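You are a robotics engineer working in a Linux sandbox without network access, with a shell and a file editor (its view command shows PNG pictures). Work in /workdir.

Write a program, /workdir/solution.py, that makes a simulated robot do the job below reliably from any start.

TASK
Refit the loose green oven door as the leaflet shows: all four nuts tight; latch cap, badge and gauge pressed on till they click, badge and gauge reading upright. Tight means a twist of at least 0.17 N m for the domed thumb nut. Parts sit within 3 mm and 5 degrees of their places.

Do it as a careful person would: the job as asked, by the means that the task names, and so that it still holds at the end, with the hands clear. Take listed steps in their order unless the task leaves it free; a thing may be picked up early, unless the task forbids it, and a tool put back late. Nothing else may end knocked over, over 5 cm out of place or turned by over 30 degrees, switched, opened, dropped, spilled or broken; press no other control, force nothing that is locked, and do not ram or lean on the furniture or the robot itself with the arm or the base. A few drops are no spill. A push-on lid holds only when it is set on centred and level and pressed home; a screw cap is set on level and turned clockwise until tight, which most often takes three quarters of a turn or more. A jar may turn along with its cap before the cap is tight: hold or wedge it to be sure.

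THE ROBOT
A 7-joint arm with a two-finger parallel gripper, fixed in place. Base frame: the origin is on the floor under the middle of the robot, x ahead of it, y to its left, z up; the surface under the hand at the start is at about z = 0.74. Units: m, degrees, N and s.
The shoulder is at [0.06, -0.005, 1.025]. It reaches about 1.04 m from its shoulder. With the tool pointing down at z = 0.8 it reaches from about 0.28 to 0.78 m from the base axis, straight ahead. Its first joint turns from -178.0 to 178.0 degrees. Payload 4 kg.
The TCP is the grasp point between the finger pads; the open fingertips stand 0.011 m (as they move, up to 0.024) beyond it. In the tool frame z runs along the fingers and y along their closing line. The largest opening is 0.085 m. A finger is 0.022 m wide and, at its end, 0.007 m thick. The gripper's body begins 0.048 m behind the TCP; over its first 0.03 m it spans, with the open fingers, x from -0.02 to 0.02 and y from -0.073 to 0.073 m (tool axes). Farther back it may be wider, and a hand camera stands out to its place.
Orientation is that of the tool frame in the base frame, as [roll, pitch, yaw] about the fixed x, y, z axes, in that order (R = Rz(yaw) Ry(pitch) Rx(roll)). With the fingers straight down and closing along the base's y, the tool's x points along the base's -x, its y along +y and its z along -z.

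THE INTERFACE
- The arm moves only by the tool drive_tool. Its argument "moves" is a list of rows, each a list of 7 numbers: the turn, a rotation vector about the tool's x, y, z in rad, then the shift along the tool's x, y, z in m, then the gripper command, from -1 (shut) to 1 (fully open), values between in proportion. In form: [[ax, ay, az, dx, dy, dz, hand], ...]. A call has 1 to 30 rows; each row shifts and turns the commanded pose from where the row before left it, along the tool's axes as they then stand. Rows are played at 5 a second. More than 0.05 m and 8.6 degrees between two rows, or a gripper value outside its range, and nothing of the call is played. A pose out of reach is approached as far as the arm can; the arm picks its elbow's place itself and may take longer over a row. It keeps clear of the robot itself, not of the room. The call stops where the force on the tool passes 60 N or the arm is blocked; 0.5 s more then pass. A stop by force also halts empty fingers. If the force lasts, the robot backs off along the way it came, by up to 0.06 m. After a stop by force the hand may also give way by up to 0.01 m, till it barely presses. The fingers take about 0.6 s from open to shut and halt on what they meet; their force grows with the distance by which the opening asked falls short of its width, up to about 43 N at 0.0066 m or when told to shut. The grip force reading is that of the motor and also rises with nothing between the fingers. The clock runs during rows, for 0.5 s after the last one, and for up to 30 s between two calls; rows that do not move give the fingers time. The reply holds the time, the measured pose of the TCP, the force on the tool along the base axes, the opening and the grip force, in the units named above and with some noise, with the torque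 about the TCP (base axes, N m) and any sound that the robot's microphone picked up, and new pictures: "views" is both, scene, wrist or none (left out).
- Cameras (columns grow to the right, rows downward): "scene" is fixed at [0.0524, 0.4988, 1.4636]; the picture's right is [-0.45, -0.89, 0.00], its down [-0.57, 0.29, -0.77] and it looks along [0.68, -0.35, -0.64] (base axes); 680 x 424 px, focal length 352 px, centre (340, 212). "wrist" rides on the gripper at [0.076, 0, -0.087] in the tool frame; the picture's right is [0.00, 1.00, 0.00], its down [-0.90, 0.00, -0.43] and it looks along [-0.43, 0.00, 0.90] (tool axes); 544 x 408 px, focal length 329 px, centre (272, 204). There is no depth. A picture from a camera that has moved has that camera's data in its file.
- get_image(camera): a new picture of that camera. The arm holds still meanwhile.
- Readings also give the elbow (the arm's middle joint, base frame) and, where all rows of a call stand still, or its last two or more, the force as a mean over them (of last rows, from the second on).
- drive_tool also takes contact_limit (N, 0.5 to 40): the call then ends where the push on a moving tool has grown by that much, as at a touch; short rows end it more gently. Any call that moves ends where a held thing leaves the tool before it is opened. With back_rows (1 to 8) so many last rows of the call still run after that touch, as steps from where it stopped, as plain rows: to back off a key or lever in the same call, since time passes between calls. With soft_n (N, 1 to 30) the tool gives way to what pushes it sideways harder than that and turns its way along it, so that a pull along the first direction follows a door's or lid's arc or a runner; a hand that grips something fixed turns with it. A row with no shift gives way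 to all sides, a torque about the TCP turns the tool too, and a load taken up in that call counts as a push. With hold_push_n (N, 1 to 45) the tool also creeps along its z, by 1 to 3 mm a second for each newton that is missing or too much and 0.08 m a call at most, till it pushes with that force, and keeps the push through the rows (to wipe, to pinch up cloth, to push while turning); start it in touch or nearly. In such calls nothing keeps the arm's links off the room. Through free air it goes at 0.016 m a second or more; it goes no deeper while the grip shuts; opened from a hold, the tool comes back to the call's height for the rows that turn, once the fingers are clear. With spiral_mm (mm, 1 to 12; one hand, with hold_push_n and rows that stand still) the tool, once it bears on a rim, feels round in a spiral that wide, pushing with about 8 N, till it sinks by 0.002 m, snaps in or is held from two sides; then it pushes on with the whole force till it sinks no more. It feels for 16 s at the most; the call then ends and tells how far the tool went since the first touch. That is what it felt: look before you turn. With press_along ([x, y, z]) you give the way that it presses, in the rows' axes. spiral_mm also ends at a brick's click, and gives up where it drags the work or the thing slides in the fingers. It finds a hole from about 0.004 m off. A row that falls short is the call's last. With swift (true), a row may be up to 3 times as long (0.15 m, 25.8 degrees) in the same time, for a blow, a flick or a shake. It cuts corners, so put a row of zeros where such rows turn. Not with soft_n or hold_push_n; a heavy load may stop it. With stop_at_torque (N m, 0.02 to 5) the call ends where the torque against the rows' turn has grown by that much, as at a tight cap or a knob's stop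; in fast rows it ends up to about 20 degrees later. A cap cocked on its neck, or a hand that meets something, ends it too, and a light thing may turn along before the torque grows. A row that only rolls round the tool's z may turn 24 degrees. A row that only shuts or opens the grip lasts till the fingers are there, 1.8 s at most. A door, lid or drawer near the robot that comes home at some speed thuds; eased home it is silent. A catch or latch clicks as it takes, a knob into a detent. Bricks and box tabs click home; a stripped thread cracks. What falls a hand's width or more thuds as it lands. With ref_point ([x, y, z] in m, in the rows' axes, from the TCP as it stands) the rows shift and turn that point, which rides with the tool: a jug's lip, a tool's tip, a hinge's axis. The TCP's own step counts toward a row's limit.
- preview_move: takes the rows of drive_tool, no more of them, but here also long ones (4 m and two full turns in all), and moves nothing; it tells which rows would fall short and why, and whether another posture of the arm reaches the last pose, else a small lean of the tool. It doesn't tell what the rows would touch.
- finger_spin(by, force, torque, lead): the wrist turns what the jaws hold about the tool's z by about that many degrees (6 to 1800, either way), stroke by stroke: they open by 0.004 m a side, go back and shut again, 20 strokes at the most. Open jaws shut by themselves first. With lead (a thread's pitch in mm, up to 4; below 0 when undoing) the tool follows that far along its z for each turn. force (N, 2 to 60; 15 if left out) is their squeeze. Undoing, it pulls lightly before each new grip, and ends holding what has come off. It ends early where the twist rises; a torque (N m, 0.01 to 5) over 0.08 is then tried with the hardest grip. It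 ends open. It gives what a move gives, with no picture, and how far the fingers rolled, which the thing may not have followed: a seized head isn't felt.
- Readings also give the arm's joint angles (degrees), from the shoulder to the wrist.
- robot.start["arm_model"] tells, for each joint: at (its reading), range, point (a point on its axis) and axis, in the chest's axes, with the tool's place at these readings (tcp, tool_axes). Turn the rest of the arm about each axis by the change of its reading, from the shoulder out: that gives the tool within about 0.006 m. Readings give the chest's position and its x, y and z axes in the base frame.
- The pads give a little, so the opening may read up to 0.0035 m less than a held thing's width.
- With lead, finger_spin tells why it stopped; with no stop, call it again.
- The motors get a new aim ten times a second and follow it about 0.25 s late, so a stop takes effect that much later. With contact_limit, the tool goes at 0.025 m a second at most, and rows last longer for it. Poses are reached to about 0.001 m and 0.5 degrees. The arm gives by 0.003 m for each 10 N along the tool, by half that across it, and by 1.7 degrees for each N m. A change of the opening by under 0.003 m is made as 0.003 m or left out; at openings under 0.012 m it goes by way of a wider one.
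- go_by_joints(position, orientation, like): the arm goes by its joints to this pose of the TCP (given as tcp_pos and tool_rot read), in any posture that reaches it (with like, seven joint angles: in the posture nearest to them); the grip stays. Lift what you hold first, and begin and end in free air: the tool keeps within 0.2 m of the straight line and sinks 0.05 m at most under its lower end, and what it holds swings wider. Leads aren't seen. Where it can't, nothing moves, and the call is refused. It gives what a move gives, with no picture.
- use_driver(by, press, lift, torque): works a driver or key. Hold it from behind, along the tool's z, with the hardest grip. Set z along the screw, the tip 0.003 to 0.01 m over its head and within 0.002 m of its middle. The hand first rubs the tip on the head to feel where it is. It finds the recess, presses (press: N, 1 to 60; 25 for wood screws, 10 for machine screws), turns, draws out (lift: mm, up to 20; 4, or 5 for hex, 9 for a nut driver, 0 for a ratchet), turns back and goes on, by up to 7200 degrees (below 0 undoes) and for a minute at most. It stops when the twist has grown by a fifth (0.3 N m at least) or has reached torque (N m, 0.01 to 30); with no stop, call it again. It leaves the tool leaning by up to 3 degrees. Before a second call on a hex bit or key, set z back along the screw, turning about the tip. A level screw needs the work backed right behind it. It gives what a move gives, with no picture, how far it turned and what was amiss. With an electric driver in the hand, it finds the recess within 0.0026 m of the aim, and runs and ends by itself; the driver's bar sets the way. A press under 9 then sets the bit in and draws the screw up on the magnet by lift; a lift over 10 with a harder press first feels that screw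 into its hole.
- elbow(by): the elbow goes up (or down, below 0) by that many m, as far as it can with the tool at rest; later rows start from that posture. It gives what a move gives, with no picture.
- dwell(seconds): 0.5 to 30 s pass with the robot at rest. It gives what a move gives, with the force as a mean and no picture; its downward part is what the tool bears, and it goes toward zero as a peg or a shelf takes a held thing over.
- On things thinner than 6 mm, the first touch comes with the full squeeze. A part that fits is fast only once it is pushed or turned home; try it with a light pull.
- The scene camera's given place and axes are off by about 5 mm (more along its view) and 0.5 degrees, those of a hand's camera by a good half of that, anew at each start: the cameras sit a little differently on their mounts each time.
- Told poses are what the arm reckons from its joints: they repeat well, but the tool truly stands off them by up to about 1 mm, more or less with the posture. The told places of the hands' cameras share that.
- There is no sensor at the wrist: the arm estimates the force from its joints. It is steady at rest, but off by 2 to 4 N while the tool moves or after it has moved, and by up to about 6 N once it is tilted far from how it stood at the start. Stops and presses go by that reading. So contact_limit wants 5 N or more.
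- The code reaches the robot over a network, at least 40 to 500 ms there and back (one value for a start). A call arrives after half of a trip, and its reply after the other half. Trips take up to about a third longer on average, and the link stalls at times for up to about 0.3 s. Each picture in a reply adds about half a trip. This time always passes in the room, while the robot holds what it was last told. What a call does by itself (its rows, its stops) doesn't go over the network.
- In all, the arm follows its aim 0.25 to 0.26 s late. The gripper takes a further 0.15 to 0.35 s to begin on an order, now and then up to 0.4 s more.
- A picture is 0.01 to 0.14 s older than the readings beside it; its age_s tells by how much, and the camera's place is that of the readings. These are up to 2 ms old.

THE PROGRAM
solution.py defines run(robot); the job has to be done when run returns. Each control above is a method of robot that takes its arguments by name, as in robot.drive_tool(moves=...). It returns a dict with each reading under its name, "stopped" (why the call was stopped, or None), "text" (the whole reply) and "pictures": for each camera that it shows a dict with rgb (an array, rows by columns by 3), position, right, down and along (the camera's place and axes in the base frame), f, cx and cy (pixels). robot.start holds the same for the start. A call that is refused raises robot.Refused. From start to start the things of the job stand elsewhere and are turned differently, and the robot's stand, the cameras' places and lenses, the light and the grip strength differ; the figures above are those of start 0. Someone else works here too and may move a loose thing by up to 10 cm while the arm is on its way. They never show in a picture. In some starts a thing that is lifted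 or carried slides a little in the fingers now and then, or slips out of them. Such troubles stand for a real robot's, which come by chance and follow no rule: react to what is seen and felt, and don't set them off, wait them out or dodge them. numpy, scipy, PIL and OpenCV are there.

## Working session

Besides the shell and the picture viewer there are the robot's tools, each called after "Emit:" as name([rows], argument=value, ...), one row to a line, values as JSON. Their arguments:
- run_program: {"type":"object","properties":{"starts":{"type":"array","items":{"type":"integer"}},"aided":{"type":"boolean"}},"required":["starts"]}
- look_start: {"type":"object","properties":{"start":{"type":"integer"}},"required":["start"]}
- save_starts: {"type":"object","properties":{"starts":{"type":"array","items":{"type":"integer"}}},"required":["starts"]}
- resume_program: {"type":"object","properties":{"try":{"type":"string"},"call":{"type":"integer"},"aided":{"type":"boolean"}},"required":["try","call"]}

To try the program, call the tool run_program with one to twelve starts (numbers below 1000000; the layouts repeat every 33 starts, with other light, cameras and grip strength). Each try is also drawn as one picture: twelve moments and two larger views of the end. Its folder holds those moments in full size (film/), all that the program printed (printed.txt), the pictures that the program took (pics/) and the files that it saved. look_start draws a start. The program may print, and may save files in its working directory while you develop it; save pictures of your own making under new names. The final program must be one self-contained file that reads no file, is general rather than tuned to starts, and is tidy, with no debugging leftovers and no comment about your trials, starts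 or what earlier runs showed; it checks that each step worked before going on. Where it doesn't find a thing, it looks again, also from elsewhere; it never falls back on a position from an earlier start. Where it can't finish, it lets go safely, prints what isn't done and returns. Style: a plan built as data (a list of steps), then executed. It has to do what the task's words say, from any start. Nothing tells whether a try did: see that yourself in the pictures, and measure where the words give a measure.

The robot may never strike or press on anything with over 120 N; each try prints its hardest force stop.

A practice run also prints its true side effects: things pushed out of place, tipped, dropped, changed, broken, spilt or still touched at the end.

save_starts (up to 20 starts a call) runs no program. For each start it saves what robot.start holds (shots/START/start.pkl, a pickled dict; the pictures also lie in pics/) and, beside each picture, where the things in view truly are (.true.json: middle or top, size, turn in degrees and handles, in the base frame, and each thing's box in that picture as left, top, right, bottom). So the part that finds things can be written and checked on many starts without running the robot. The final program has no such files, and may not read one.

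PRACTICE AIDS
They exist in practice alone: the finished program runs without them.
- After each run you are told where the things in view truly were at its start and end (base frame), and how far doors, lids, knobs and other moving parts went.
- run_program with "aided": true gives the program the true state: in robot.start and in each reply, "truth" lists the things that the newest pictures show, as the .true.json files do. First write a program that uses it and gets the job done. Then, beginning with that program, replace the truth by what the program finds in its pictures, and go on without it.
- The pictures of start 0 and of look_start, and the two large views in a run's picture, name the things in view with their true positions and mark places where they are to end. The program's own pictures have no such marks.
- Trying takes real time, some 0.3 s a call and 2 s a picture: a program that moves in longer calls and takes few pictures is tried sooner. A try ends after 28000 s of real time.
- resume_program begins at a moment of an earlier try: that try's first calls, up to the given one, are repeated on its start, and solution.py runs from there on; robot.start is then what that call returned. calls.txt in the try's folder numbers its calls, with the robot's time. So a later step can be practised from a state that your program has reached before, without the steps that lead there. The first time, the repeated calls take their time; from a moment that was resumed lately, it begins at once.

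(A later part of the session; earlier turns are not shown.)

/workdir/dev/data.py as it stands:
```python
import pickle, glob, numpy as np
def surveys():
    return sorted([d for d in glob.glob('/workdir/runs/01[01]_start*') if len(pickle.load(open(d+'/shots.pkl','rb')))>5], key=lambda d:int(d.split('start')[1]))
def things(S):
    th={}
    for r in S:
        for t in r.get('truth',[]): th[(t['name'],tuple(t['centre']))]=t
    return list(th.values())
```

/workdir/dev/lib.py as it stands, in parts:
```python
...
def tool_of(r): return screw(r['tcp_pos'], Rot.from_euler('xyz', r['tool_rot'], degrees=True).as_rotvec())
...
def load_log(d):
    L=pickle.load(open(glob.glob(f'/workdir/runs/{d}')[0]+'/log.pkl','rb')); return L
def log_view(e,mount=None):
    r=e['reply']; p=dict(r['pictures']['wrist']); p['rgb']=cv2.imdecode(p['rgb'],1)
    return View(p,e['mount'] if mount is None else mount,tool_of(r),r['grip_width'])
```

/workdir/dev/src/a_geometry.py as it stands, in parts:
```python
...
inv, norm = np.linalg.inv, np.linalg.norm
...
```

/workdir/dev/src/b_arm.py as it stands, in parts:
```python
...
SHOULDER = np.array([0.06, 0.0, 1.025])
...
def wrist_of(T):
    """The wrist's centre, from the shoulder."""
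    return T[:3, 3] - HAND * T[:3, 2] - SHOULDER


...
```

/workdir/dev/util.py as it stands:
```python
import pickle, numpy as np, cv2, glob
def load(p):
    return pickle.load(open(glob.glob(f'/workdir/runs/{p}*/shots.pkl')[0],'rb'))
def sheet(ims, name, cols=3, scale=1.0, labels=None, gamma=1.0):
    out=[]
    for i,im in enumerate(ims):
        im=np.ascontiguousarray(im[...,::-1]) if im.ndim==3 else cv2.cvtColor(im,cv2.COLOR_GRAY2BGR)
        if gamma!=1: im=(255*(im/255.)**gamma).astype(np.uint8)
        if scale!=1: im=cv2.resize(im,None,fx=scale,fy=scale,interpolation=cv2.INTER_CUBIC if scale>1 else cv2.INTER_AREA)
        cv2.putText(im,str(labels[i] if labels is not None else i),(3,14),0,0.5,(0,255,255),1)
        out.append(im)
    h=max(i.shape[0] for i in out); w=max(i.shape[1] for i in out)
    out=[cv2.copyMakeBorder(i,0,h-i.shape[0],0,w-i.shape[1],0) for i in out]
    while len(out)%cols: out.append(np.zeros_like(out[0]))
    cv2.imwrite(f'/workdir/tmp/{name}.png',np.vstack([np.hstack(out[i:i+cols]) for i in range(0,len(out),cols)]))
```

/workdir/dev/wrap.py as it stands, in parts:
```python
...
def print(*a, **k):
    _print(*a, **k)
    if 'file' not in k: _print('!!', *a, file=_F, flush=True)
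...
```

```bash
cd /workdir/dev; cat build.sh bx.sh show.sh wrap.py exp4.py lib.py; ./build.sh final; wc -l ../solution.py
```

```text
#!/bin/bash
# usage: build.sh final | build.sh dev "QUICK list"
cd /workdir/dev
cat src/*.py > ../solution.py
if [ "$1" = dev ]; then echo "QUICK = $2" >> ../solution.py; cat wrap.py >> ../solution.py; fi
python -c "import ast;ast.parse(open('/workdir/solution.py').read())" && wc -l ../solution.py
#!/bin/bash
cd /workdir/dev; ./build.sh dev "[2,3,10,11]"; cat $1 >> ../solution.py; echo "$2" >> ../solution.py
#!/bin/bash
# show.sh RUN from to
sed -e "s/{.contact_limit.: \([0-9]*\)}/CL\1/; s/stopped in row \([0-9]*\): the force on the tool changed.*/TOUCH/; s/{'views': 'wrist'}/V/; s/; the commanded pose is now the measured one//; s/(the readings are from after the stop)//; s/'hold_push_n'/P/; s/{'by': 1800.*1.0}//; s/\[//g; s/\]//g; s/'//g; s/, / /g" /workdir/runs/$1/log.txt | awk -v a=$2 -v b=$3 '/^  #/{n=substr($1,2)+0} n>=a&&n<=b' | awk '/fit recognise/{if(!r)printf "     rec"; r=1; printf " %s",$3; next} {if(r)print ""; r=0; print}' | cut -c1-${4:-170}


# ======== development wrapper
import pickle, time, traceback, sys
_run, _LOG, _JOB = run, [], []
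_F = open('log.txt', 'w')
def _say(*a): print(*a, file=_F, flush=True)
def _strip(r):
    r = {k: v for k, v in r.items() if k != 'arm_model'}
    if r.get('pictures'):
        r['pictures'] = {c: {**p, 'rgb': cv2.imencode('.png', p['rgb'])[1]} for c, p in r['pictures'].items()}
    return r
_PLAIN = {'t','tcp_pos','tool_rot','force','ft_torque','grip_width','grip_force','stopped','text','pictures','truth','joint angles','elbow','chest position','chest axes','mean force','arm_model',"joints allow a turn about the tool's z of"}
class _Spy:
    def __init__(self, robot):
        self.r, self.Refused, self.start = robot, robot.Refused, robot.start
        _LOG.append(dict(name='start', reply=_strip(robot.start)))
    def __getattr__(self, name):
        def call(**kw):
            if name == 'finger_spin' and QUICK and _JOB[0].step is not None and PLAN.index(_JOB[0].step) in QUICK:
                r = dict(self.r.finger_spin(**{**kw, 'by': 300})); r['stopped'] = 'twist (quick)'; r['fingers rolled'] = 2150
            else:
                r = getattr(self.r, name)(**kw)
            j = _JOB[0]; f = sys._getframe(1); stack = []
            while f: stack.append(f.f_code.co_name); f = f.f_back
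            stack = [s for s in stack if hasattr(Job, s) and s not in ('look', 'carry_out')]
            _LOG.append(dict(name=name, kw=kw, reply=_strip(r), where=stack[:1], step=j.step and PLAN.index(j.step), door=j.door, mount=j.mount,
                             in_hand=j.in_hand if j.held else None, loose=[(p.kind.name, p.pose) for p in j.loose]))
            if 'tcp_pos' in r:
                p = np.array(r['tcp_pos']) if j.door is None else apply(inv(j.door), r['tcp_pos'])
                _say('  #%d %.0fs %s %s%s uvz %s F %s w %.1f J %s %s %s' % (len(_LOG) - 1, r['t'], stack[:1], name if name != 'drive_tool' else len(kw['moves']),
                     {k: v for k, v in kw.items() if k not in ('moves', 'position', 'orientation', 'like')} or '', (p * 1000).round(1).tolist(), np.round(r['force']).astype(int).tolist(), r['grip_width'] * 1000,
                     [round(a) for a in r['joint angles']], r['stopped'] or '', {k: v for k, v in r.items() if k not in _PLAIN} or ''))
            return r
        return call
_init, _carry, _fit, _read = Job.__init__, Job.carry_out, fit, read_print
def _new_init(self, robot): _JOB.append(self); self.step = None; _init(self, robot)
def _new_carry(self, step):
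    self.step = step; _say('==', PLAN.index(step), step.what, 'real %.0f' % (time.time() - _T0)); _carry(self, step)
def fit(shape, T, views, *a, **k):
    U, m = _fit(shape, T, views, *a, **k); who = sys._getframe(1).f_code.co_name
    if who == '<genexpr>': who = sys._getframe(2).f_code.co_name
    if hasattr(Job, who):
        e = inv(T) @ U
        _LOG[-1].setdefault('fits', []).append((who, T, U, m))
        _say('     fit', who, '%.2f' % m, (e[:3, 3] * 1000).round(1).tolist(), np.degrees(turn_of(e)).round(1).tolist())
    return U, m
def read_print(kind, T, view):
    U, m = _read(kind, T, view); _say('     print %.2f turn %.1f' % (m, heading(inv(T) @ U))); return U, m
_print = print
def print(*a, **k):
    _print(*a, **k)
    if 'file' not in k: _print('!!', *a, file=_F, flush=True)
Job.__init__, Job.carry_out = _new_init, _new_carry
def run(robot):
    global _T0
    _T0 = time.time()
    try: _run(_Spy(robot))
    except Exception: print(traceback.format_exc()[-900:])
    finally:
        pickle.dump(_LOG, open('log.pkl', 'wb')); _say('real %.0f' % (time.time() - _T0))

# ======== sabotage experiment
import random
_NAMES={'hinge strap':STRAP,'domed thumb nut':NUT,'latch bush':BUSH,'latch bar':LATCH,'latch cap':CAP,'handle pillar':PILLAR,'handle bar':HANDLE,'heat gauge':GAUGE,'name badge':BADGE}
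_FORM = {v: k for k, v in list(globals().items()) if isinstance(v, Kind)}
_rec, _find, _put = Job.recognise, Job.find, Job.put_down
def _truth(job, part):
    T = [t for t in job.arm.reply.get('truth', []) if _NAMES.get(t['name']) is part.kind.upright]
    t = min(T, key=lambda t: norm(np.array(t['centre'][:2]) - part.pose[:2, 3]), default=None)
    return t and 'true tilt %d z %d off %.1f' % (t['tilt'], t['foot_top_z'][0] * 1000 - 740, norm(np.array(t['centre'][:2]) - part.pose[:2, 3]) * 1000)
def _new_rec(self, part, view):
    before, T = part.kind, part.pose; ok = _rec(self, part, view)
    _LOG[-1]['rec'] = (_FORM[before], T, _FORM[part.kind], part.pose, part.tumbled, ok)
    if part.tumbled or not ok: _say('   REC', _FORM[before], '->', _FORM[part.kind], ok, _truth(self, part))
    return ok
def _new_find(self, wanted, views, box, strict):
    n = len(self.loose); _find(self, wanted, views, box, strict)
    if self.tumbled or strict: _say('   FIND', strict, [(_FORM[p.kind], round(p.score, 2), p.on_door, _truth(self, p)) for p in self.loose[n:] if strict or p.tumbled])
def _new_put(self):
    part, g = self.held, self.grip; k = part.kind; _put(self)
    _say('   PUT', _FORM[k], '->', _FORM[part.kind], 'grip tilt %.0f' % np.degrees(norm(tilt_and_yaw(g.tool)[0])), 'end tilt %.0f' % np.degrees(norm(tilt_and_yaw(self.arm.at)[0])), 'door' if part.on_door else 'table')
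Job.recognise, Job.find, Job.put_down = _new_rec, _new_find, _new_put
def _sabotage(job, step, mode, rng):
    def spots(part, obstacles):
        door = mode == 'door' or rng.random() < 0.15
        P = grid(job.bench, (-170, 170, -110, 110) if door else (-400, 400, -170, 260), 15, DOOR_TOP * door).reshape(-1, 3)
        if not door: P = P[job.over_table(P)]
        ob = obstacles[obstacles[:, 2] > P[0, 2] + 0.003]
        P = P[(cKDTree(ob[:, :2]).query(P[:, :2])[0] > 0.028) & (norm((P - SHOULDER)[:, :2], axis=1) < 0.68)]
        return P[rng.sample(range(len(P)), min(5, len(P)))]
    kind = step.kind
    side = {NUT: NUT_ON_SIDE, CAP: CAP_ON_SIDE, PILLAR: PILLAR_ON_SIDE, BUSH: BUSH_ON_SIDE}.get(kind)
    stages = [(kind, HOLDS[kind])] if mode == 'door' else [(kind, [Hold(0, HOLDS[kind][0].width, 7 if kind is PILLAR else 1.5, round=True, turn=(0, p, 0), becomes=side) for p in (90, -90)])]
    if mode == 'inv': stages.append((side, [Hold(2, HOLDS[kind][0].width, 2, turn=(0, 88, 0), becomes={NUT: NUT_INVERTED, CAP: CAP_INVERTED}[kind])]))
    part = max([p for p in job.loose if p.kind is kind], key=lambda p: p.score)
    for k, holds in stages:
        keep = HOLDS[k]; HOLDS[k] = holds
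        try: grip = job.line_up(part, step)
        finally: HOLDS[k] = keep
        if not grip or not grip.hold.width or not job.grasp(part, grip): return _say('   SAB no grip')
        job.resting_places = spots
        try: job.put_down()
        finally: del job.resting_places
    job.suspect(part); job.lose(part, part.pose[:3, 3] + (rng.uniform(-.03, .03), rng.uniform(-.03, .03), 0))
    _say('   SAB done', mode)
def _run(robot):
    job = Job(robot); job.find_door(); job.survey(); rng = random.Random(int(job.door[0, 3] * 1e5))
    for k, modes in ((0, ['door', None, None]), (2, ['side', 'inv', 'inv']), (4, ['door', 'side', None]), (5, ['door', None]), (6, ['side', 'inv', 'door']), (7, ['side']), (8, ['side', None]), (9, [None, 'door'])):
        step = job.step = PLAN[k]; mode = rng.choice(modes)
        if (k == 2 and PLAN[0] not in job.fitted) or (k in (5, 6, 9) and PLAN[k - 1] not in job.fitted): continue
        _say('==== SAB', k, mode)
        try:
            if mode: _sabotage(job, step, mode, rng)
        except (Trouble, robot.Refused, ValueError) as e:
            _say('   SAB trouble', e)
            try: job.free_hand()
            except Trouble as e: _say('   SAB trouble', e)
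        try: job.carry_out(step)
        except Trouble as e: print('FAILED', k, mode, e); job.held = None; job.lost_at = None
    job.withdraw()
import glob
for f in sorted(glob.glob('/workdir/dev/src/*.py')): exec(compile(open(f).read(),f,'exec'))
from util import sheet
from data import *
import time, sys
def tool_of(r): return screw(r['tcp_pos'], Rot.from_euler('xyz', r['tool_rot'], degrees=True).as_rotvec())
def view_of(r,mount=np.eye(4)): return View(r['pictures']['wrist'],mount,tool_of(r),r['grip_width'])
NAMES={'hinge strap':STRAP,'domed thumb nut':NUT,'latch bush':BUSH,'latch bar':LATCH,'latch cap':CAP,'handle pillar':PILLAR,'handle bar':HANDLE,'heat gauge':GAUGE,'name badge':BADGE,'model hotplate lid':LID}
def true_pose(t): return pose((*t['centre'][:2],t['foot_top_z'][0]),t['yaw'])
def overlay(v,items,box=None,scale=3,pad=15,gamma=0.85,mask=False):
    uv=np.vstack([v.edges(s,T)[1] for s,T in items]+[np.zeros((0,2))])
    if box is None:
        if not len(uv): return np.zeros((10,10,3),np.uint8)
        box=np.r_[uv.min(0)-pad,uv.max(0)+pad]
    x0,y0,x1,y1=np.clip(np.array(box).astype(int),0,[543,407,544,408])
    rgb=v.rgb.copy()
    if mask: rgb[cv2.dilate(v.free,None)>v.free]=(0,255,255)
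    im=cv2.resize((255*(rgb[y0:y1,x0:x1].clip(0,255)/255.)**gamma).astype(np.uint8),None,fx=scale,fy=scale,interpolation=cv2.INTER_CUBIC)
    for q in ((uv-[x0,y0]+.5)*scale-.5): cv2.circle(im,(int(q[0]*16),int(q[1]*16)),8,(255,0,255),-1,cv2.LINE_AA,4)
    return im
def load_log(d):
    L=pickle.load(open(glob.glob(f'/workdir/runs/{d}')[0]+'/log.pkl','rb')); return L
def log_view(e,mount=None):
    r=e['reply']; p=dict(r['pictures']['wrist']); p['rgb']=cv2.imdecode(p['rgb'],1)
    return View(p,e['mount'] if mount is None else mount,tool_of(r),r['grip_width'])
1598 ../solution.py
1598 ../solution.py
```

```bash
cd /workdir/runs; for s in 202 204 205 206 209 211; do echo "=== $s"; grep -n "out of reach" 016_start$s/log.txt | grep -v "elbow{" | cut -c1-260 | head -7; done
```

```text
=== 202
320:  #103 305s ['let_go'] 1 uvz [-146.4, 89.2, 59.8] F [-1, -1, 1] w 48.9 J [8, 56, -6, 64, 5, 61, 30]  {'out of reach, approached as far as the arm can': "row 1 (row 1: the arm can't take that pose from this posture; short by 0.0 m and 3.0 degrees)"}
=== 204
71:  #44 131s ['travel'] 21 uvz [-179.0, -140.5, 124.2] F [-3, 3, -4] w 24.8 J [76, 44, -47, 141, -82, -80, -11]  {'out of reach, approached as far as the arm can': "row 17 (row 17: the arm would meet the robot's body; short by 0.011 m and 3.0 degrees)"}
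73:  #45 133s ['travel'] 3 uvz [-179.4, -140.1, 162.5] F [-2, 4, -5] w 24.8 J [67, 43, -62, 139, -88, -86, -2]  {'out of reach, approached as far as the arm can': "row 3 (row 3: the arm would meet the robot's body; short by 0.011 m and 0.0 degrees)"}
74:  #46 134s ['travel'] 5 uvz [-179.4, -140.3, 162.1] F [-2, 4, -5] w 24.8 J [67, 43, -62, 139, -88, -86, -2]  {'out of reach, approached as far as the arm can': "row 1 (row 1: the arm would meet the robot's body; short by 0.04 m and 0.0 degrees)"}
555:  #206 552s ['travel'] 18 uvz [-396.6, -24.4, 122.0] F [0, 4, -4] w 19.9 J [108, 74, -2, 39, 51, 100, -127]  {'out of reach, approached as far as the arm can': "row 16 (row 16: the arm would meet the robot's body; short by 0.009 m and 3.0 degrees)"}
=== 205
536:  #151 394s ['travel'] 22 uvz [-148.4, 51.7, 197.5] F [2, -1, -1] w 22.0 J [64, 104, 148, 101, 109, -118, -175]  {'out of reach, approached as far as the arm can': 'row 15 (row 15: joint 6, 7 at its end (1 is at the shoulder); short by 0.043 m and 6.0 degr
540:  #154 399s ['travel'] 12 uvz [-228.8, 67.4, 286.5] F [1, -1, 0] w 22.0 J [69, 95, 150, 81, 114, -117, -175]  {'out of reach, approached as far as the arm can': 'row 4 (row 4: joint 6, 7 at its end (1 is at the shoulder); short by 0.021 m and 4.0 degrees)'
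=== 206
=== 209
90:  #49 153s ['let_go'] 5 uvz [-284.7, -182.7, 25.9] F [0, -1, 3] w 37.1 J [108, 68, -9, 136, -45, -88, -12]  {'out of reach, approached as far as the arm can': "row 2 (row 2: the arm would meet the robot's body; short by 0.008 m and 0.0 degrees)"}
93:  #51 156s ['let_go'] 5 uvz [-283.9, -182.8, 26.0] F [0, 0, 4] w 49.9 J [108, 69, -9, 136, -45, -88, -12]  {'out of reach, approached as far as the arm can': "row 1 (row 1: the arm would meet the robot's body; short by 0.01 m and 0.0 degrees)"}
97:  #53 158s ['travel'] 8 uvz [-284.0, -183.0, 80.7] F [0, -1, 3] w 85.1 J [108, 58, -10, 139, -47, -83, -7]  {'out of reach, approached as far as the arm can': "row 1 (row 1: the arm would meet the robot's body; short by 0.031 m and 0.0 degrees)"}
98:  #54 159s ['travel'] 16{'views': 'wrist'} uvz [-284.1, -183.2, 81.7] F [0, 0, 3] w 85.1 J [108, 58, -10, 139, -47, -83, -7]  {'out of reach, approached as far as the arm can': "row 1 (row 1: the arm would meet the robot's body; short by 0.026 m and 0.0 deg
101:  #56 161s ['let_go'] 5 uvz [-284.2, -183.1, 81.8] F [0, 0, 3] w 85.1 J [108, 58, -10, 139, -47, -83, -7]  {'out of reach, approached as far as the arm can': "row 1 (row 1: the arm would meet the robot's body; short by 0.01 m and 0.0 degrees)"}
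104:  #58 163s ['let_go'] 5 uvz [-284.2, -183.1, 81.8] F [0, 0, 3] w 85.1 J [108, 58, -10, 139, -47, -83, -7]  {'out of reach, approached as far as the arm can': "row 1 (row 1: the arm would meet the robot's body; short by 0.01 m and 0.0 degrees)"}
109:  #59 164s ['travel'] 3 uvz [-284.2, -183.1, 81.8] F [0, 0, 3] w 85.1 J [108, 58, -10, 139, -47, -83, -7]  {'out of reach, approached as far as the arm can': "row 1 (row 1: the arm would meet the robot's body; short by 0.017 m and 0.0 degrees)"}
=== 211
```

```bash
cd /workdir/dev; ./show.sh 016_start209 40 56 210 | grep -v "^     "; echo; ./show.sh 016_start202 92 108 200| grep -v "^     "; grep -n "!!" ../runs/016_start2{02,04,05,06,11}/log.txt | cut -c1-140
```

```text
  #40 125s travel 3V uvz 146.8 74.4 138.9 F 2 0 0 w 85.1 J 48 50 24 62 -19 71 -71  
==== SAB 2 side
  #41 132s travel 28V uvz -16.6 -191.8 126.9 F 3 0 3 w 85.1 J 79 31 -8 116 42 59 32  
  #42 138s travel 19V uvz -15.8 -182.8 67.4 F 0 -2 1 w 85.1 J 57 43 5 98 -7 65 -3  
  #43 140s grasp 4 uvz -15.7 -182.9 67.7 F 0 -2 1 w 42.4 J 57 43 5 98 -7 64 -3  
  #44 142s grasp 8CL10 uvz -15.9 -183.2 27.9 F 1 -1 0 w 42.4 J 57 48 4 98 -8 59 -3  
  #45 144s shut_on 1 uvz -16.0 -182.9 28.0 F 1 -1 2 w 24.0 J 57 48 4 98 -8 59 -3  
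  #46 149s travel 16 uvz -288.4 -172.3 34.4 F 0 -2 4 w 24.0 J 107 66 -8 135 -45 -86 -10  
  #47 151s put_down 5CL6 uvz -287.8 -171.5 20.9 F -2 -1 3 w 24.0 J 107 69 -8 134 -44 -86 -11  
  #48 152s let_go 1 uvz -287.8 -171.6 20.8 F -2 -1 4 w 37.1 J 107 69 -8 134 -44 -86 -11  
  #49 153s let_go 5 uvz -284.7 -182.7 25.9 F 0 -1 3 w 37.1 J 108 68 -9 136 -45 -88 -12  {out of reach approached as far as the arm can: "row 2 (row 2: the arm would meet the robots body; short by 0.008 m and 0.
   SAB trouble the arm falls short of a pose
  #50 155s let_go 1 uvz -283.9 -182.8 25.9 F 0 0 4 w 49.9 J 108 69 -9 136 -45 -88 -12  
  #51 156s let_go 5 uvz -283.9 -182.8 26.0 F 0 0 4 w 49.9 J 108 69 -9 136 -45 -88 -12  {out of reach approached as far as the arm can: "row 1 (row 1: the arm would meet the robots body; short by 0.01 m and 0.0 
   SAB trouble the arm falls short of a pose
== 2 nut on the upper strap real 471
  #52 157s travel 3 uvz -284.3 -183.0 75.8 F -1 -1 4 w 85.1 J 108 59 -10 139 -47 -83 -8  
  #53 158s travel 8 uvz -284.0 -183.0 80.7 F 0 -1 3 w 85.1 J 108 58 -10 139 -47 -83 -7  {out of reach approached as far as the arm can: "row 1 (row 1: the arm would meet the robots body; short by 0.031 m and 0.
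  #54 159s travel 16V uvz -284.1 -183.2 81.7 F 0 0 3 w 85.1 J 108 58 -10 139 -47 -83 -7  {out of reach approached as far as the arm can: "row 1 (row 1: the arm would meet the robots body; short by 0.026 m and 0
!! nut on the upper strap: the arm falls short of a pose
  #55 160s let_go 1 uvz -284.2 -183.1 81.8 F 0 0 3 w 85.1 J 108 58 -10 139 -47 -83 -7  
  #56 161s let_go 5 uvz -284.2 -183.1 81.8 F 0 0 3 w 85.1 J 108 58 -10 139 -47 -83 -7  {out of reach approached as far as the arm can: "row 1 (row 1: the arm would meet the robots body; short by 0.01 m and 0.0 
!! nut on the upper strap: the arm falls short of a pose

  #92 284s grasp 8CL10 uvz -137.2 97.0 68.1 F -2 -2 1 w 44.3 J 8 55 -3 63 3 62 34 TOUCH
  #93 285s grasp 1 uvz -136.9 97.2 98.5 F -1 -1 -1 w 44.3 J 8 53 -4 62 3 66 34  
  #94 289s travel 13 uvz -137.4 97.1 100.3 F -1 -1 0 w 85.3 J 17 53 16 62 -14 66 -47  
  #95 290s grasp 4 uvz -137.1 97.8 100.3 F -1 -1 0 w 44.0 J 17 53 16 62 -14 66 -47  
  #96 293s grasp 8CL10 uvz -136.9 96.7 60.2 F -1 0 0 w 44.0 J 17 56 16 64 -14 62 -46  
  #97 295s shut_on 1 uvz -137.1 97.4 61.1 F -1 -1 2 w 25.9 J 17 56 16 64 -14 62 -46  
  #98 296s grasp 1 uvz -137.0 97.1 59.7 F -1 -1 0 w 35.6 J 17 56 16 64 -14 62 -46  
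  #99 299s grasp 12 uvz -149.5 95.6 60.3 F -3 13 0 w 40.8 J 7 56 -6 63 5 61 30  
  #100 300s grasp 2 uvz -133.8 97.3 60.5 F -1 12 1 w 40.0 J 7 56 -6 64 6 60 32  
  #101 301s grasp 2 uvz -134.8 96.7 60.4 F -2 9 2 w 39.7 J 7 56 -6 64 6 60 32  
  #102 303s shut_on 1 uvz -140.3 92.7 60.4 F -9 11 3 w 35.6 J 8 56 -6 64 6 61 31  
  #103 305s let_go 1 uvz -146.4 89.2 59.8 F -1 -1 1 w 48.9 J 8 56 -6 64 5 61 30  {out of reach approached as far as the arm can: "row 1 (row 1: the arm cant take that pose from this posture; short by 
  #104 306s let_go 4 uvz -127.4 98.7 100.2 F -2 -2 -1 w 48.9 J 6 54 -6 60 5 67 32  
!! nut on the upper strap: the arm falls short of a pose
  #105 308s let_go 1 uvz -127.6 98.3 99.6 F -2 -2 -1 w 62.1 J 6 54 -6 60 5 67 32  
  #106 309s let_go 4 uvz -126.7 98.2 139.9 F 0 -1 -1 w 62.1 J 6 51 -6 58 5 72 32  
  #107 310s travel 3 uvz -127.0 99.0 189.8 F -2 -1 -2 w 84.8 J 6 49 -7 52 4 79 32  
  #108 312s travel 5 uvz -124.8 83.7 360.5 F 0 -1 0 w 84.8 J 7 48 -6 23 4 110 33  
../runs/016_start202/log.txt:322:!! nut on the upper strap: the arm falls short of a pose
../runs/016_start202/log.txt:572:!! latch cap: no latch cap is to be had
../runs/016_start202/log.txt:573:!! latch cap: no latch cap is to be had
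../runs/016_start202/log.txt:574:!! latch cap: no latch cap is to be had
../runs/016_start202/log.txt:575:!! FAILED 6 inv gave up on the latch cap
../runs/016_start204/log.txt:556:!! inner pillar: the arm falls short of a pose
../runs/016_start205/log.txt:319:!! nut on the upper strap: it does not go onto its pins
../runs/016_start206/log.txt:489:!! latch cap: it does not go onto its pins
../runs/016_start206/log.txt:541:!! latch cap: it does not go onto its pins
../runs/016_start211/log.txt:95:!! upper hinge strap: the arm falls short of a pose
../runs/016_start211/log.txt:161:!! upper hinge strap: the arm falls short of a pose
../runs/016_start211/log.txt:221:!! upper hinge strap: the arm falls short of a pose
../runs/016_start211/log.txt:222:!! FAILED 0 door gave up on the upper hinge strap
../runs/016_start211/log.txt:589:!! inner pillar: no pillar is to be had
../runs/016_start211/log.txt:590:!! inner pillar: no pillar is to be had
../runs/016_start211/log.txt:591:!! inner pillar: no pillar is to be had
../runs/016_start211/log.txt:592:!! FAILED 8 side gave up on the inner pillar
```

```bash
cd /workdir/dev; ls ../runs/016_start202; cat > /tmp/a.py <<'E'
from lib import *
for n in (202,211):
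    L=load_log(f'016_start{n}')
    last=None
    for i,e in enumerate(L):
        for t in e['reply'].get('truth',[]) or []:
            if 'door' in t['name'] and 'green' in t['name'] or t['name']=='oven door':
                c=np.r_[np.array(t['centre'][:2])*1000,t['yaw']]
                if last is None or abs(c-last).max()>0.8: print(n,i,t['name'],c.round(1)); last=c
print({t['name'] for t in L[0]['reply']['truth']})
E
python /tmp/a.py 2>&1 | tail -30 || true; cp /tmp/a.py a.py; python a.py | tail -30
```

```text
calls.txt
film
film.png
log.pkl
log.txt
pics
printed.txt
solution.py
Traceback (most recent call last):
  File "/tmp/a.py", line 1, in <module>
    from lib import *
ModuleNotFoundError: No module named 'lib'
{'name badge', 'model hotplate lid', 'latch bush', 'handle bar', 'heat gauge', 'latch cap', 'hinge strap', 'latch bar', 'handle pillar', 'domed thumb nut', 'loose oven door'}
```

```bash
cd /workdir/dev; ./show.sh 016_start202 60 103 150 | grep -v "^     " 
```

```text
  #60 177s travel elbow{by: 0.2} uvz -174.4 97.0 99.7 F 1 -1 -1 w 36.7 J 40 80 31 29 19 98 -114  {out of reach approached as far as the arm can: row 1
  #61 183s travel 25V uvz -147.4 99.9 160.6 F -2 0 0 w 85.3 J 30 65 2 41 39 94 62  
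  #62 187s travel 17V uvz -132.4 96.2 100.4 F -2 -1 -1 w 85.3 J 8 53 -2 62 2 66 -5  
  #63 192s travel 18V uvz -132.6 96.3 101.0 F -2 -3 -1 w 85.3 J -10 60 -2 61 -39 74 -61  
  #64 199s travel 30 uvz -149.8 94.5 162.5 F 1 -2 0 w 85.3 J 7 38 -19 88 42 42 83  
  #65 201s travel 7V uvz -151.4 95.0 102.4 F -1 -1 0 w 85.3 J 13 44 -14 92 58 38 88  
   REC NUT_ON_SIDE -> NUT_ON_SIDE False true tilt 92 z 41 off 3.0
   SAB no grip
== 2 nut on the upper strap real 594
  #66 208s travel 28V uvz -139.4 96.5 161.6 F -1 -2 -1 w 85.3 J 6 59 4 39 -15 92 -48  
  #67 211s travel 11V uvz -130.4 91.3 101.4 F -2 -2 -1 w 85.3 J -10 59 -2 62 -39 74 -60  
  #68 214s travel 10V uvz -144.9 92.5 101.5 F -1 -2 -2 w 85.3 J 8 47 12 78 -35 52 -94  
  #69 216s grasp 4 uvz -143.9 98.3 102.1 F -2 -2 -1 w 41.6 J 8 48 12 77 -35 53 -94  
  #70 219s grasp 8CL10 uvz -143.9 98.1 70.5 F -1 -1 2 w 42.1 J 7 50 11 78 -36 50 -92 TOUCH
  #71 220s grasp 1 uvz -143.8 98.2 101.6 F -1 -2 -1 w 41.6 J 8 48 12 77 -35 53 -94  
  #72 225s travel 25V uvz -137.9 96.0 161.8 F -2 -2 -1 w 85.3 J -32 52 -46 84 -4 39 74  
   REC NUT_ON_SIDE -> NUT_ON_SIDE True true tilt 90 z 41 off 1.7
  #73 228s travel elbow{by: 0.2} uvz -138.2 96.5 161.2 F 0 -4 0 w 85.3 J -14 44 -10 84 -44 48 102  {out of reach approached as far as the arm can: row
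  #74 232s travel 15V uvz -148.1 97.5 100.6 F -1 -1 0 w 85.3 J 39 69 28 47 16 83 68  
   REC NUT_ON_SIDE -> NUT_ON_SIDE False true tilt 90 z 41 off 17.6
  #75 238s travel 23V uvz -111.2 104.1 231.3 F -1 0 0 w 85.3 J 35 48 51 61 -26 75 -46  
  #76 240s travel elbow{by: 0.2} uvz -111.4 104.2 231.7 F 0 -1 0 w 85.3 J 26 43 26 60 -6 72 -57  {out of reach approached as far as the arm can: row 1
  #77 242s travel 10V uvz -123.0 108.5 231.6 F 0 -3 0 w 85.3 J 12 37 6 69 -4 60 3  
  #78 245s travel 10V uvz -133.2 101.0 231.5 F 0 0 0 w 85.3 J -3 43 -14 60 -3 71 63  
   FIND True (NUT 1.01 T true tilt 90 z 41 off 1.0)
  #79 252s travel 9 uvz -138.0 95.6 99.6 F -1 0 -1 w 85.3 J 12 53 4 62 -4 66 8  
  #80 254s grasp 4 uvz -137.8 95.5 99.4 F -1 0 -1 w 44.3 J 12 53 4 62 -4 66 7  
  #81 256s grasp 8CL10 uvz -138.2 95.0 67.7 F -1 -1 1 w 44.3 J 12 55 4 64 -4 62 7 TOUCH
  #82 257s grasp 1 uvz -137.6 96.4 99.7 F -2 -1 -1 w 44.3 J 12 53 4 62 -4 66 7  
  #83 260s travel 6 uvz -137.6 96.1 99.8 F -1 -1 0 w 84.8 J 15 53 11 62 -9 66 -20  
  #84 262s grasp 4 uvz -138.0 95.9 99.8 F -2 -2 -1 w 44.8 J 15 52 10 62 -9 65 -19  
  #85 264s grasp 8CL10 uvz -138.8 95.7 68.3 F -2 -2 2 w 41.3 J 15 55 10 64 -10 61 -19 TOUCH
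  #86 265s grasp 1 uvz -137.5 96.0 98.2 F 0 -1 0 w 44.3 J 14 53 10 62 -9 66 -19  
  #87 268s travel 9V uvz -128.5 104.6 231.8 F 0 0 -1 w 85.3 J 26 44 24 59 -4 73 -58  
  #88 270s travel 10V uvz -140.7 108.4 231.9 F 0 -4 1 w 85.3 J 12 38 4 68 -3 60 2  
  #89 273s travel 10V uvz -150.2 101.0 231.6 F -1 -1 -1 w 85.3 J -2 44 -16 58 -2 72 62  
   FIND True (NUT 1.0 T true tilt 90 z 41 off 1.9)
  #90 280s travel 6 uvz -136.9 96.9 99.9 F -1 -3 0 w 85.3 J 8 53 -4 62 3 66 34  
  #91 282s grasp 4 uvz -136.8 96.9 99.8 F -1 -3 0 w 44.3 J 8 53 -4 62 3 66 34  
  #92 284s grasp 8CL10 uvz -137.2 97.0 68.1 F -2 -2 1 w 44.3 J 8 55 -3 63 3 62 34 TOUCH
  #93 285s grasp 1 uvz -136.9 97.2 98.5 F -1 -1 -1 w 44.3 J 8 53 -4 62 3 66 34  
  #94 289s travel 13 uvz -137.4 97.1 100.3 F -1 -1 0 w 85.3 J 17 53 16 62 -14 66 -47  
  #95 290s grasp 4 uvz -137.1 97.8 100.3 F -1 -1 0 w 44.0 J 17 53 16 62 -14 66 -47  
  #96 293s grasp 8CL10 uvz -136.9 96.7 60.2 F -1 0 0 w 44.0 J 17 56 16 64 -14 62 -46  
  #97 295s shut_on 1 uvz -137.1 97.4 61.1 F -1 -1 2 w 25.9 J 17 56 16 64 -14 62 -46  
  #98 296s grasp 1 uvz -137.0 97.1 59.7 F -1 -1 0 w 35.6 J 17 56 16 64 -14 62 -46  
  #99 299s grasp 12 uvz -149.5 95.6 60.3 F -3 13 0 w 40.8 J 7 56 -6 63 5 61 30  
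  #100 300s grasp 2 uvz -133.8 97.3 60.5 F -1 12 1 w 40.0 J 7 56 -6 64 6 60 32  
  #101 301s grasp 2 uvz -134.8 96.7 60.4 F -2 9 2 w 39.7 J 7 56 -6 64 6 60 32  
  #102 303s shut_on 1 uvz -140.3 92.7 60.4 F -9 11 3 w 35.6 J 8 56 -6 64 6 61 31  
  #103 305s let_go 1 uvz -146.4 89.2 59.8 F -1 -1 1 w 48.9 J 8 56 -6 64 5 61 30  {out of reach approached as far as the arm can: "row 1 (row 1: the ar
```

```bash
cd /workdir/dev; cat > a.py <<'E'
from lib import *
for n in (202,211):
    L=load_log(f'016_start{n}')
    last=None
    for i,e in enumerate(L):
        for t in e['reply'].get('truth',[]) or []:
            if t['name']=='loose oven door':
                c=np.r_[np.array(t['centre'][:2])*1000,t['yaw']]
                if last is None or abs(c-last).max()>0.8: print(n,i,e.get('where'),c.round(1)); last=c
L=load_log('016_start202')
ims=[log_view(L[i]).rgb.clip(0,255).astype(np.uint8) for i in (62,65,68,74,89)]
print([i for i in range(100,125) if L[i]['reply'].get('pictures')])
ims+= [log_view(L[i]).rgb.clip(0,255).astype(np.uint8) for i in range(100,125) if L[i]['reply'].get('pictures')][:1]
sheet(ims,'a',cols=3)
E
python a.py | tail -30
```

```text
202 1 ['find_door'] [575. -30. -90.]
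202 99 ['grasp'] [569. -86. -90.]
202 100 ['grasp'] [ 570. -104.  -91.]
211 0 None [428. 385. -45.]
211 56 ['set_on'] [427. 385. -45.]
211 88 ['set_on'] [424. 383. -46.]
211 119 ['set_on'] [423. 382. -46.]
[110, 111, 112, 113, 114, 121, 122, 123, 124]
```

View /workdir/tmp/a.png

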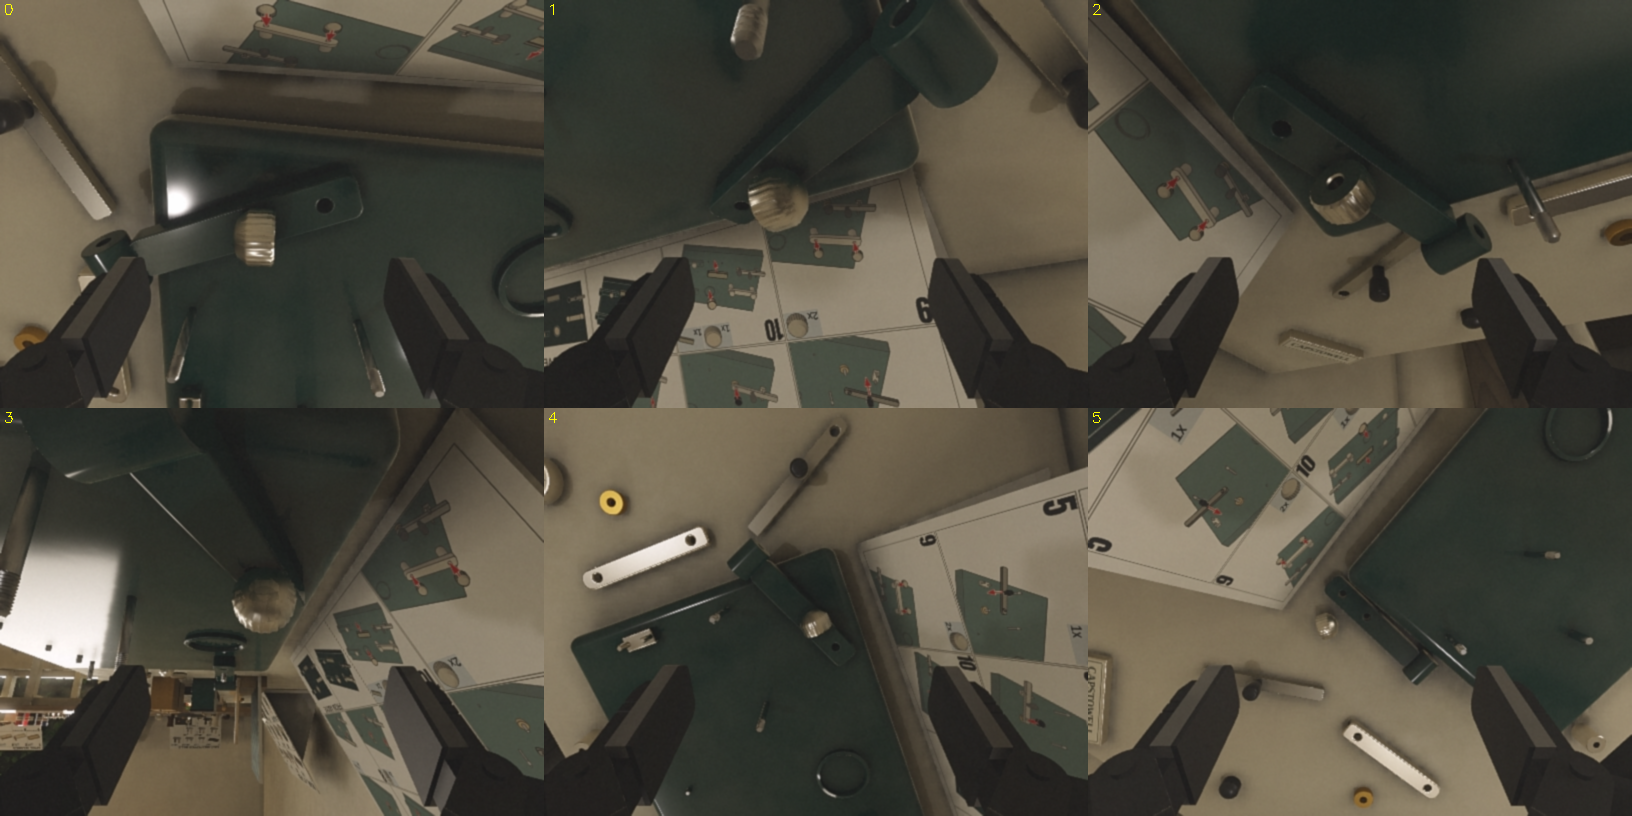

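```bash
cd /workdir/dev; cat > a.py <<'E'
from lib import *
import os
for d in sorted(glob.glob('/workdir/runs/01[0-6]_start*')):
    if not os.path.exists(d+'/log.pkl') or "robot's body" not in open(d+'/log.txt').read(): continue
    L=load_log(os.path.basename(d)); k=0
    for i,e in enumerate(L):
        r=e['reply']
        if e['name']=='drive_tool' and "robot's body" in r['text']:
            k+=1
            if k>3: break
            T=tool_of(r); w=wrist_of(T)+SHOULDER
            print(os.path.basename(d),i,e['where'],'tcp',T[:3,3].round(2),'wrist',w.round(2),'r %.2f'%norm(w[:2]),'elbow',np.round(r['elbow'],2),'J',np.round(r['joint angles']).astype(int),'cam',np.round(L[0]['reply']['pictures']['scene']['position'],2))
E
python a.py | tail -30; ls ../runs/016_start209/film
```

```text
016_start204 44 ['travel'] tcp [0.17 0.38 0.86] wrist [-0.03  0.24  1.06] r 0.24 elbow [0.14 0.28 1.33] J [ 76  44 -47 141 -82 -80 -11] cam [0.05 0.5  1.46]
016_start204 45 ['travel'] tcp [0.17 0.38 0.9 ] wrist [-0.03  0.24  1.1 ] r 0.24 elbow [0.18 0.26 1.34] J [ 67  43 -62 139 -88 -86  -2] cam [0.05 0.5  1.46]
016_start204 46 ['travel'] tcp [0.17 0.38 0.9 ] wrist [-0.03  0.24  1.1 ] r 0.24 elbow [0.18 0.26 1.34] J [ 67  43 -62 139 -88 -86  -2] cam [0.05 0.5  1.46]
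016_start209 49 ['let_go'] tcp [0.06 0.49 0.77] wrist [-0.06  0.24  0.9 ] r 0.24 elbow [-0.06  0.37  1.18] J [108  68  -9 136 -45 -88 -12] cam [0.22 0.65 1.46]
016_start209 51 ['let_go'] tcp [0.06 0.49 0.77] wrist [-0.06  0.24  0.9 ] r 0.24 elbow [-0.06  0.37  1.18] J [108  69  -9 136 -45 -88 -12] cam [0.22 0.65 1.46]
016_start209 53 ['travel'] tcp [0.06 0.49 0.82] wrist [-0.06  0.24  0.95] r 0.24 elbow [-0.04  0.34  1.25] J [108  58 -10 139 -47 -83  -7] cam [0.22 0.65 1.46]
00_0s.png
01_14s.png
02_27s.png
03_37s.png
04_70s.png
05_83s.png
06_108s.png
07_123s.png
08_140s.png
09_157s.png
10_175s.png
11_190s.png
```

```bash
cd /workdir/dev; cat > a.py <<'E'
from lib import *
L=load_log('016_start204')
for i in (204,205,206,207):
    r=L[i]['reply']; T=tool_of(r); w=wrist_of(T)+SHOULDER
    print(i,L[i]['where'],'tcp',T[:3,3].round(2),'wrist',w.round(2),'r %.2f'%norm(w[:2]),'elbow',np.round(r['elbow'],2),'J',np.round(r['joint angles']).astype(int), T[:3,2].round(2))
ims=[cv2.imread(f'/workdir/runs/016_start209/film/{n}')[...,::-1] for n in ('08_140s.png','09_157s.png')]
sheet(ims,'a',cols=2)
E
python a.py | tail -30; ./show.sh 016_start205 148 156 200
```

```text
204 ['grasp'] tcp [0.37 0.37 0.8 ] wrist [0.37 0.24 1.08] r 0.45 elbow [0.25 0.16 1.36] J [ 41  37   5 116 -64  25 -69] [-0.01  0.42 -0.91]
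205 ['shut_on'] tcp [0.37 0.37 0.8 ] wrist [0.38 0.24 1.08] r 0.45 elbow [0.25 0.16 1.36] J [ 41  37   5 116 -64  25 -69] [-0.01  0.42 -0.91]
206 ['travel'] tcp [0.1  0.61 0.86] wrist [-0.17  0.66  1.02] r 0.68 elbow [-0.06  0.38  1.14] J [ 108   74   -2   39   51  100 -127] [ 0.84 -0.14 -0.52]
207 ['travel'] tcp [0.1  0.61 0.91] wrist [-0.16  0.66  1.07] r 0.68 elbow [-0.06  0.38  1.17] J [ 108   70   -1   38   51  103 -124] [ 0.84 -0.14 -0.52]
  #148 386s shut_on 1 uvz 382.8 -160.9 28.0 F 3 -1 0 w 22.0 J -30 62 48 82 155 -70 -122  
  #149 387s travel 3 uvz 382.9 -161.6 78.8 F 0 0 -2 w 22.0 J -30 58 49 81 158 -75 -122  
  #150 390s travel 8 uvz 368.8 -170.9 360.5 F 2 -2 0 w 22.0 J -30 40 57 57 169 -111 -90  
  #151 394s travel 22 uvz -148.4 51.7 197.5 F 2 -1 -1 w 22.0 J 64 104 148 101 109 -118 -175  {out of reach approached as far as the arm can: row 15 (row 15: joint 6 7 at its end (1 is at the shoulder)
   SAB trouble the arm falls short of a pose
  #152 396s travel 3 uvz -148.4 51.6 247.5 F 3 -2 -1 w 22.0 J 67 96 144 96 116 -112 -176  
  #153 397s travel 4 uvz -148.2 52.0 360.5 F 2 -2 -2 w 22.0 J 72 76 135 84 131 -105 -151  
  #154 399s travel 12 uvz -228.8 67.4 286.5 F 1 -1 0 w 22.0 J 69 95 150 81 114 -117 -175  {out of reach approached as far as the arm can: row 4 (row 4: joint 6 7 at its end (1 is at the shoulder); sho
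   SAB trouble the arm falls short of a pose
== 6 latch cap real 1244
  #155 401s travel 3 uvz -228.7 67.6 337.2 F 3 -1 -1 w 85.1 J 70 88 149 75 118 -116 -175  {heard: thud}
  #156 402s travel 4 uvz -228.7 67.7 360.6 F 3 -1 -2 w 85.1 J 77 79 134 72 131 -106 -152  
```

View /workdir/tmp/a.png

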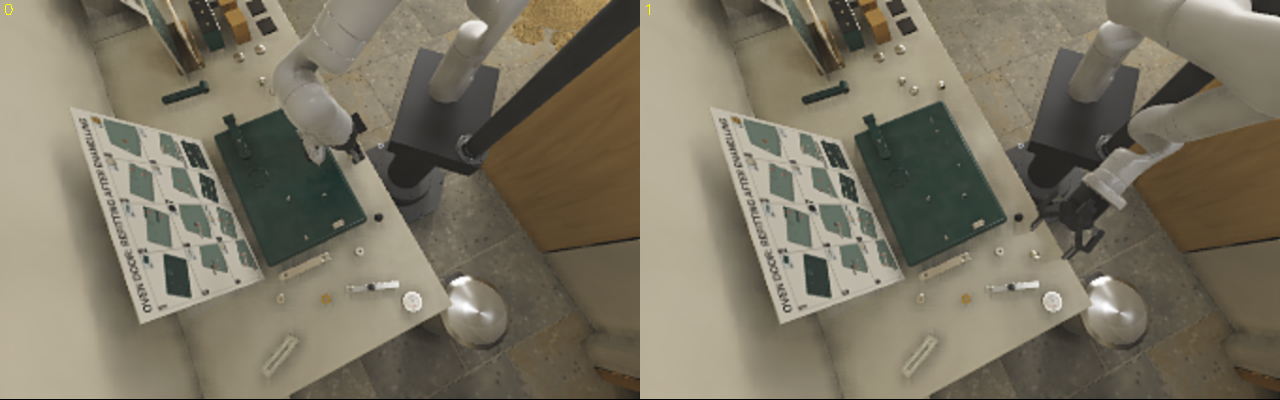

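```bash
cd /workdir/dev; cat t_fs.py; cat > a.py <<'E'
from lib import *
P=np.array([pickle.load(open(f,'rb'))['pictures']['scene']['position'] for f in glob.glob('/workdir/shots/*/start.pkl')])
print(len(P),P.min(0).round(2),P.max(0).round(2))
E
python a.py; nproc; for s in 202 203 211; do echo == $s; grep -E "SAB|FIND|REC|PUT|^==|!!" ../runs/016_start$s/log.txt | awk '/SAB 2|SAB 4/{exit} {print}' | cut -c1-170 | head -24; done
```

```text
# Job.find on every drop case
from drops import *
from multiprocessing import Pool
cv2.setNumThreads(1)
C=drop_cases()
def job_of(c):
    e=c['es'][-1]; job=Job.__new__(Job); job.door=job.bench=e['door']; job.leaflet=c['leaflet']; job.fitted=[PLAN[i] for i in c['fitted']]; job.held=None
    by={k.name:k for k in KINDS if not k.fallen}; job.loose=[Part(by[n],p) for n,p in e['loose']]; job.doubted=[]
    return job
_s=sightings
def one(n):
    import lib
    c=C[n]; job=job_of(c); views=[log_view(e) for e in c['es']]; kind=NAMES[c['t']['name']]
    v=views[1]; ray=v.pose[:3,2]; target=v.pose[:3,3]+ray*0.33
    u,w,_=apply(inv(job.bench),target)/MM
    box=tuple(np.clip(np.round([u-190,u+190,w-190,w+190]),np.repeat(WORKPLACE[::2],2),np.repeat(WORKPLACE[1::2],2)))
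    t0=time.time(); job.tumbled={kind}; n0=len(job.loose); allf=[]
    def sp(*a): r=_s(*a); allf.extend(r); return r
    lib.sightings=sp
    job.find([kind],views,box,True)
    return [(KINDS.index(p.kind),p.pose,p.score) for p in job.loose[n0:]],[(KINDS.index(p.kind),p.pose,p.score) for p in allf],time.time()-t0
if __name__=='__main__':
    with Pool(os.cpu_count()) as p: R=p.map(one,range(len(C)),1)
    pickle.dump(R,open('/workdir/tmp/fs.pkl','wb')); print(max(r[2] for r in R))
40 [ 0.05 -0.65  1.3 ] [0.4  0.65 1.46]
2
== 202
==== SAB 0 door
   PUT STRAP -> STRAP grip tilt 0 end tilt 0 door
   SAB done door
== 0 upper hinge strap real 226
   FIND True []
   PUT STRAP -> STRAP grip tilt 35 end tilt 35 door
== 203
==== SAB 0 door
   PUT STRAP -> STRAP grip tilt 0 end tilt 0 door
   SAB done door
== 0 upper hinge strap real 229
   FIND True [('STRAP', 0.97, F, 'true tilt 0 z 34 off 259.6')]
   FIND True [('STRAP_ON_LEFT', 1.05, F, 'true tilt 0 z 34 off 360.4')]
   FIND True [('STRAP_ON_RIGHT', 1.0, F, 'true tilt 0 z 34 off 324.3')]
   FIND True []
!! upper hinge strap: it does not go onto its pins
   PUT STRAP -> STRAP grip tilt 0 end tilt 0 table
   REC STRAP -> STRAP True true tilt 0 z 0 off 0.6
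   REC STRAP -> STRAP True true tilt 0 z 0 off 0.4
!! upper hinge strap: it does not go onto its pins
   PUT STRAP -> STRAP grip tilt 0 end tilt 0 table
   REC STRAP -> STRAP True true tilt 0 z 0 off 0.2
   REC STRAP -> STRAP True true tilt 0 z 0 off 0.4
!! upper hinge strap: it does not go onto its pins
!! FAILED 0 door gave up on the upper hinge strap
== 211
==== SAB 0 door
   PUT STRAP -> STRAP grip tilt 45 end tilt 45 door
   SAB done door
== 0 upper hinge strap real 235
   FIND True [('STRAP_ON_RIGHT', 0.84, F, 'true tilt 0 z 34 off 94.3')]
   FIND True [('STRAP_ON_RIGHT', 0.82, T, 'true tilt 0 z 34 off 112.1')]
   REC STRAP_ON_RIGHT -> STRAP_ON_RIGHT True true tilt 0 z 34 off 111.6
   REC STRAP_ON_RIGHT -> STRAP_ON_RIGHT False true tilt 0 z 34 off 113.2
   FIND True []
!! upper hinge strap: the arm falls short of a pose
   PUT STRAP -> STRAP grip tilt 0 end tilt 0 table
   REC STRAP -> STRAP True true tilt 0 z 0 off 1.8
   REC STRAP -> STRAP True true tilt 0 z 0 off 1.6
!! upper hinge strap: the arm falls short of a pose
   PUT STRAP -> STRAP grip tilt 0 end tilt 0 table
   REC STRAP -> STRAP True true tilt 0 z 0 off 2.1
   REC STRAP -> STRAP True true tilt 0 z 0 off 1.7
!! upper hinge strap: the arm falls short of a pose
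!! FAILED 0 door gave up on the upper hinge strap
```

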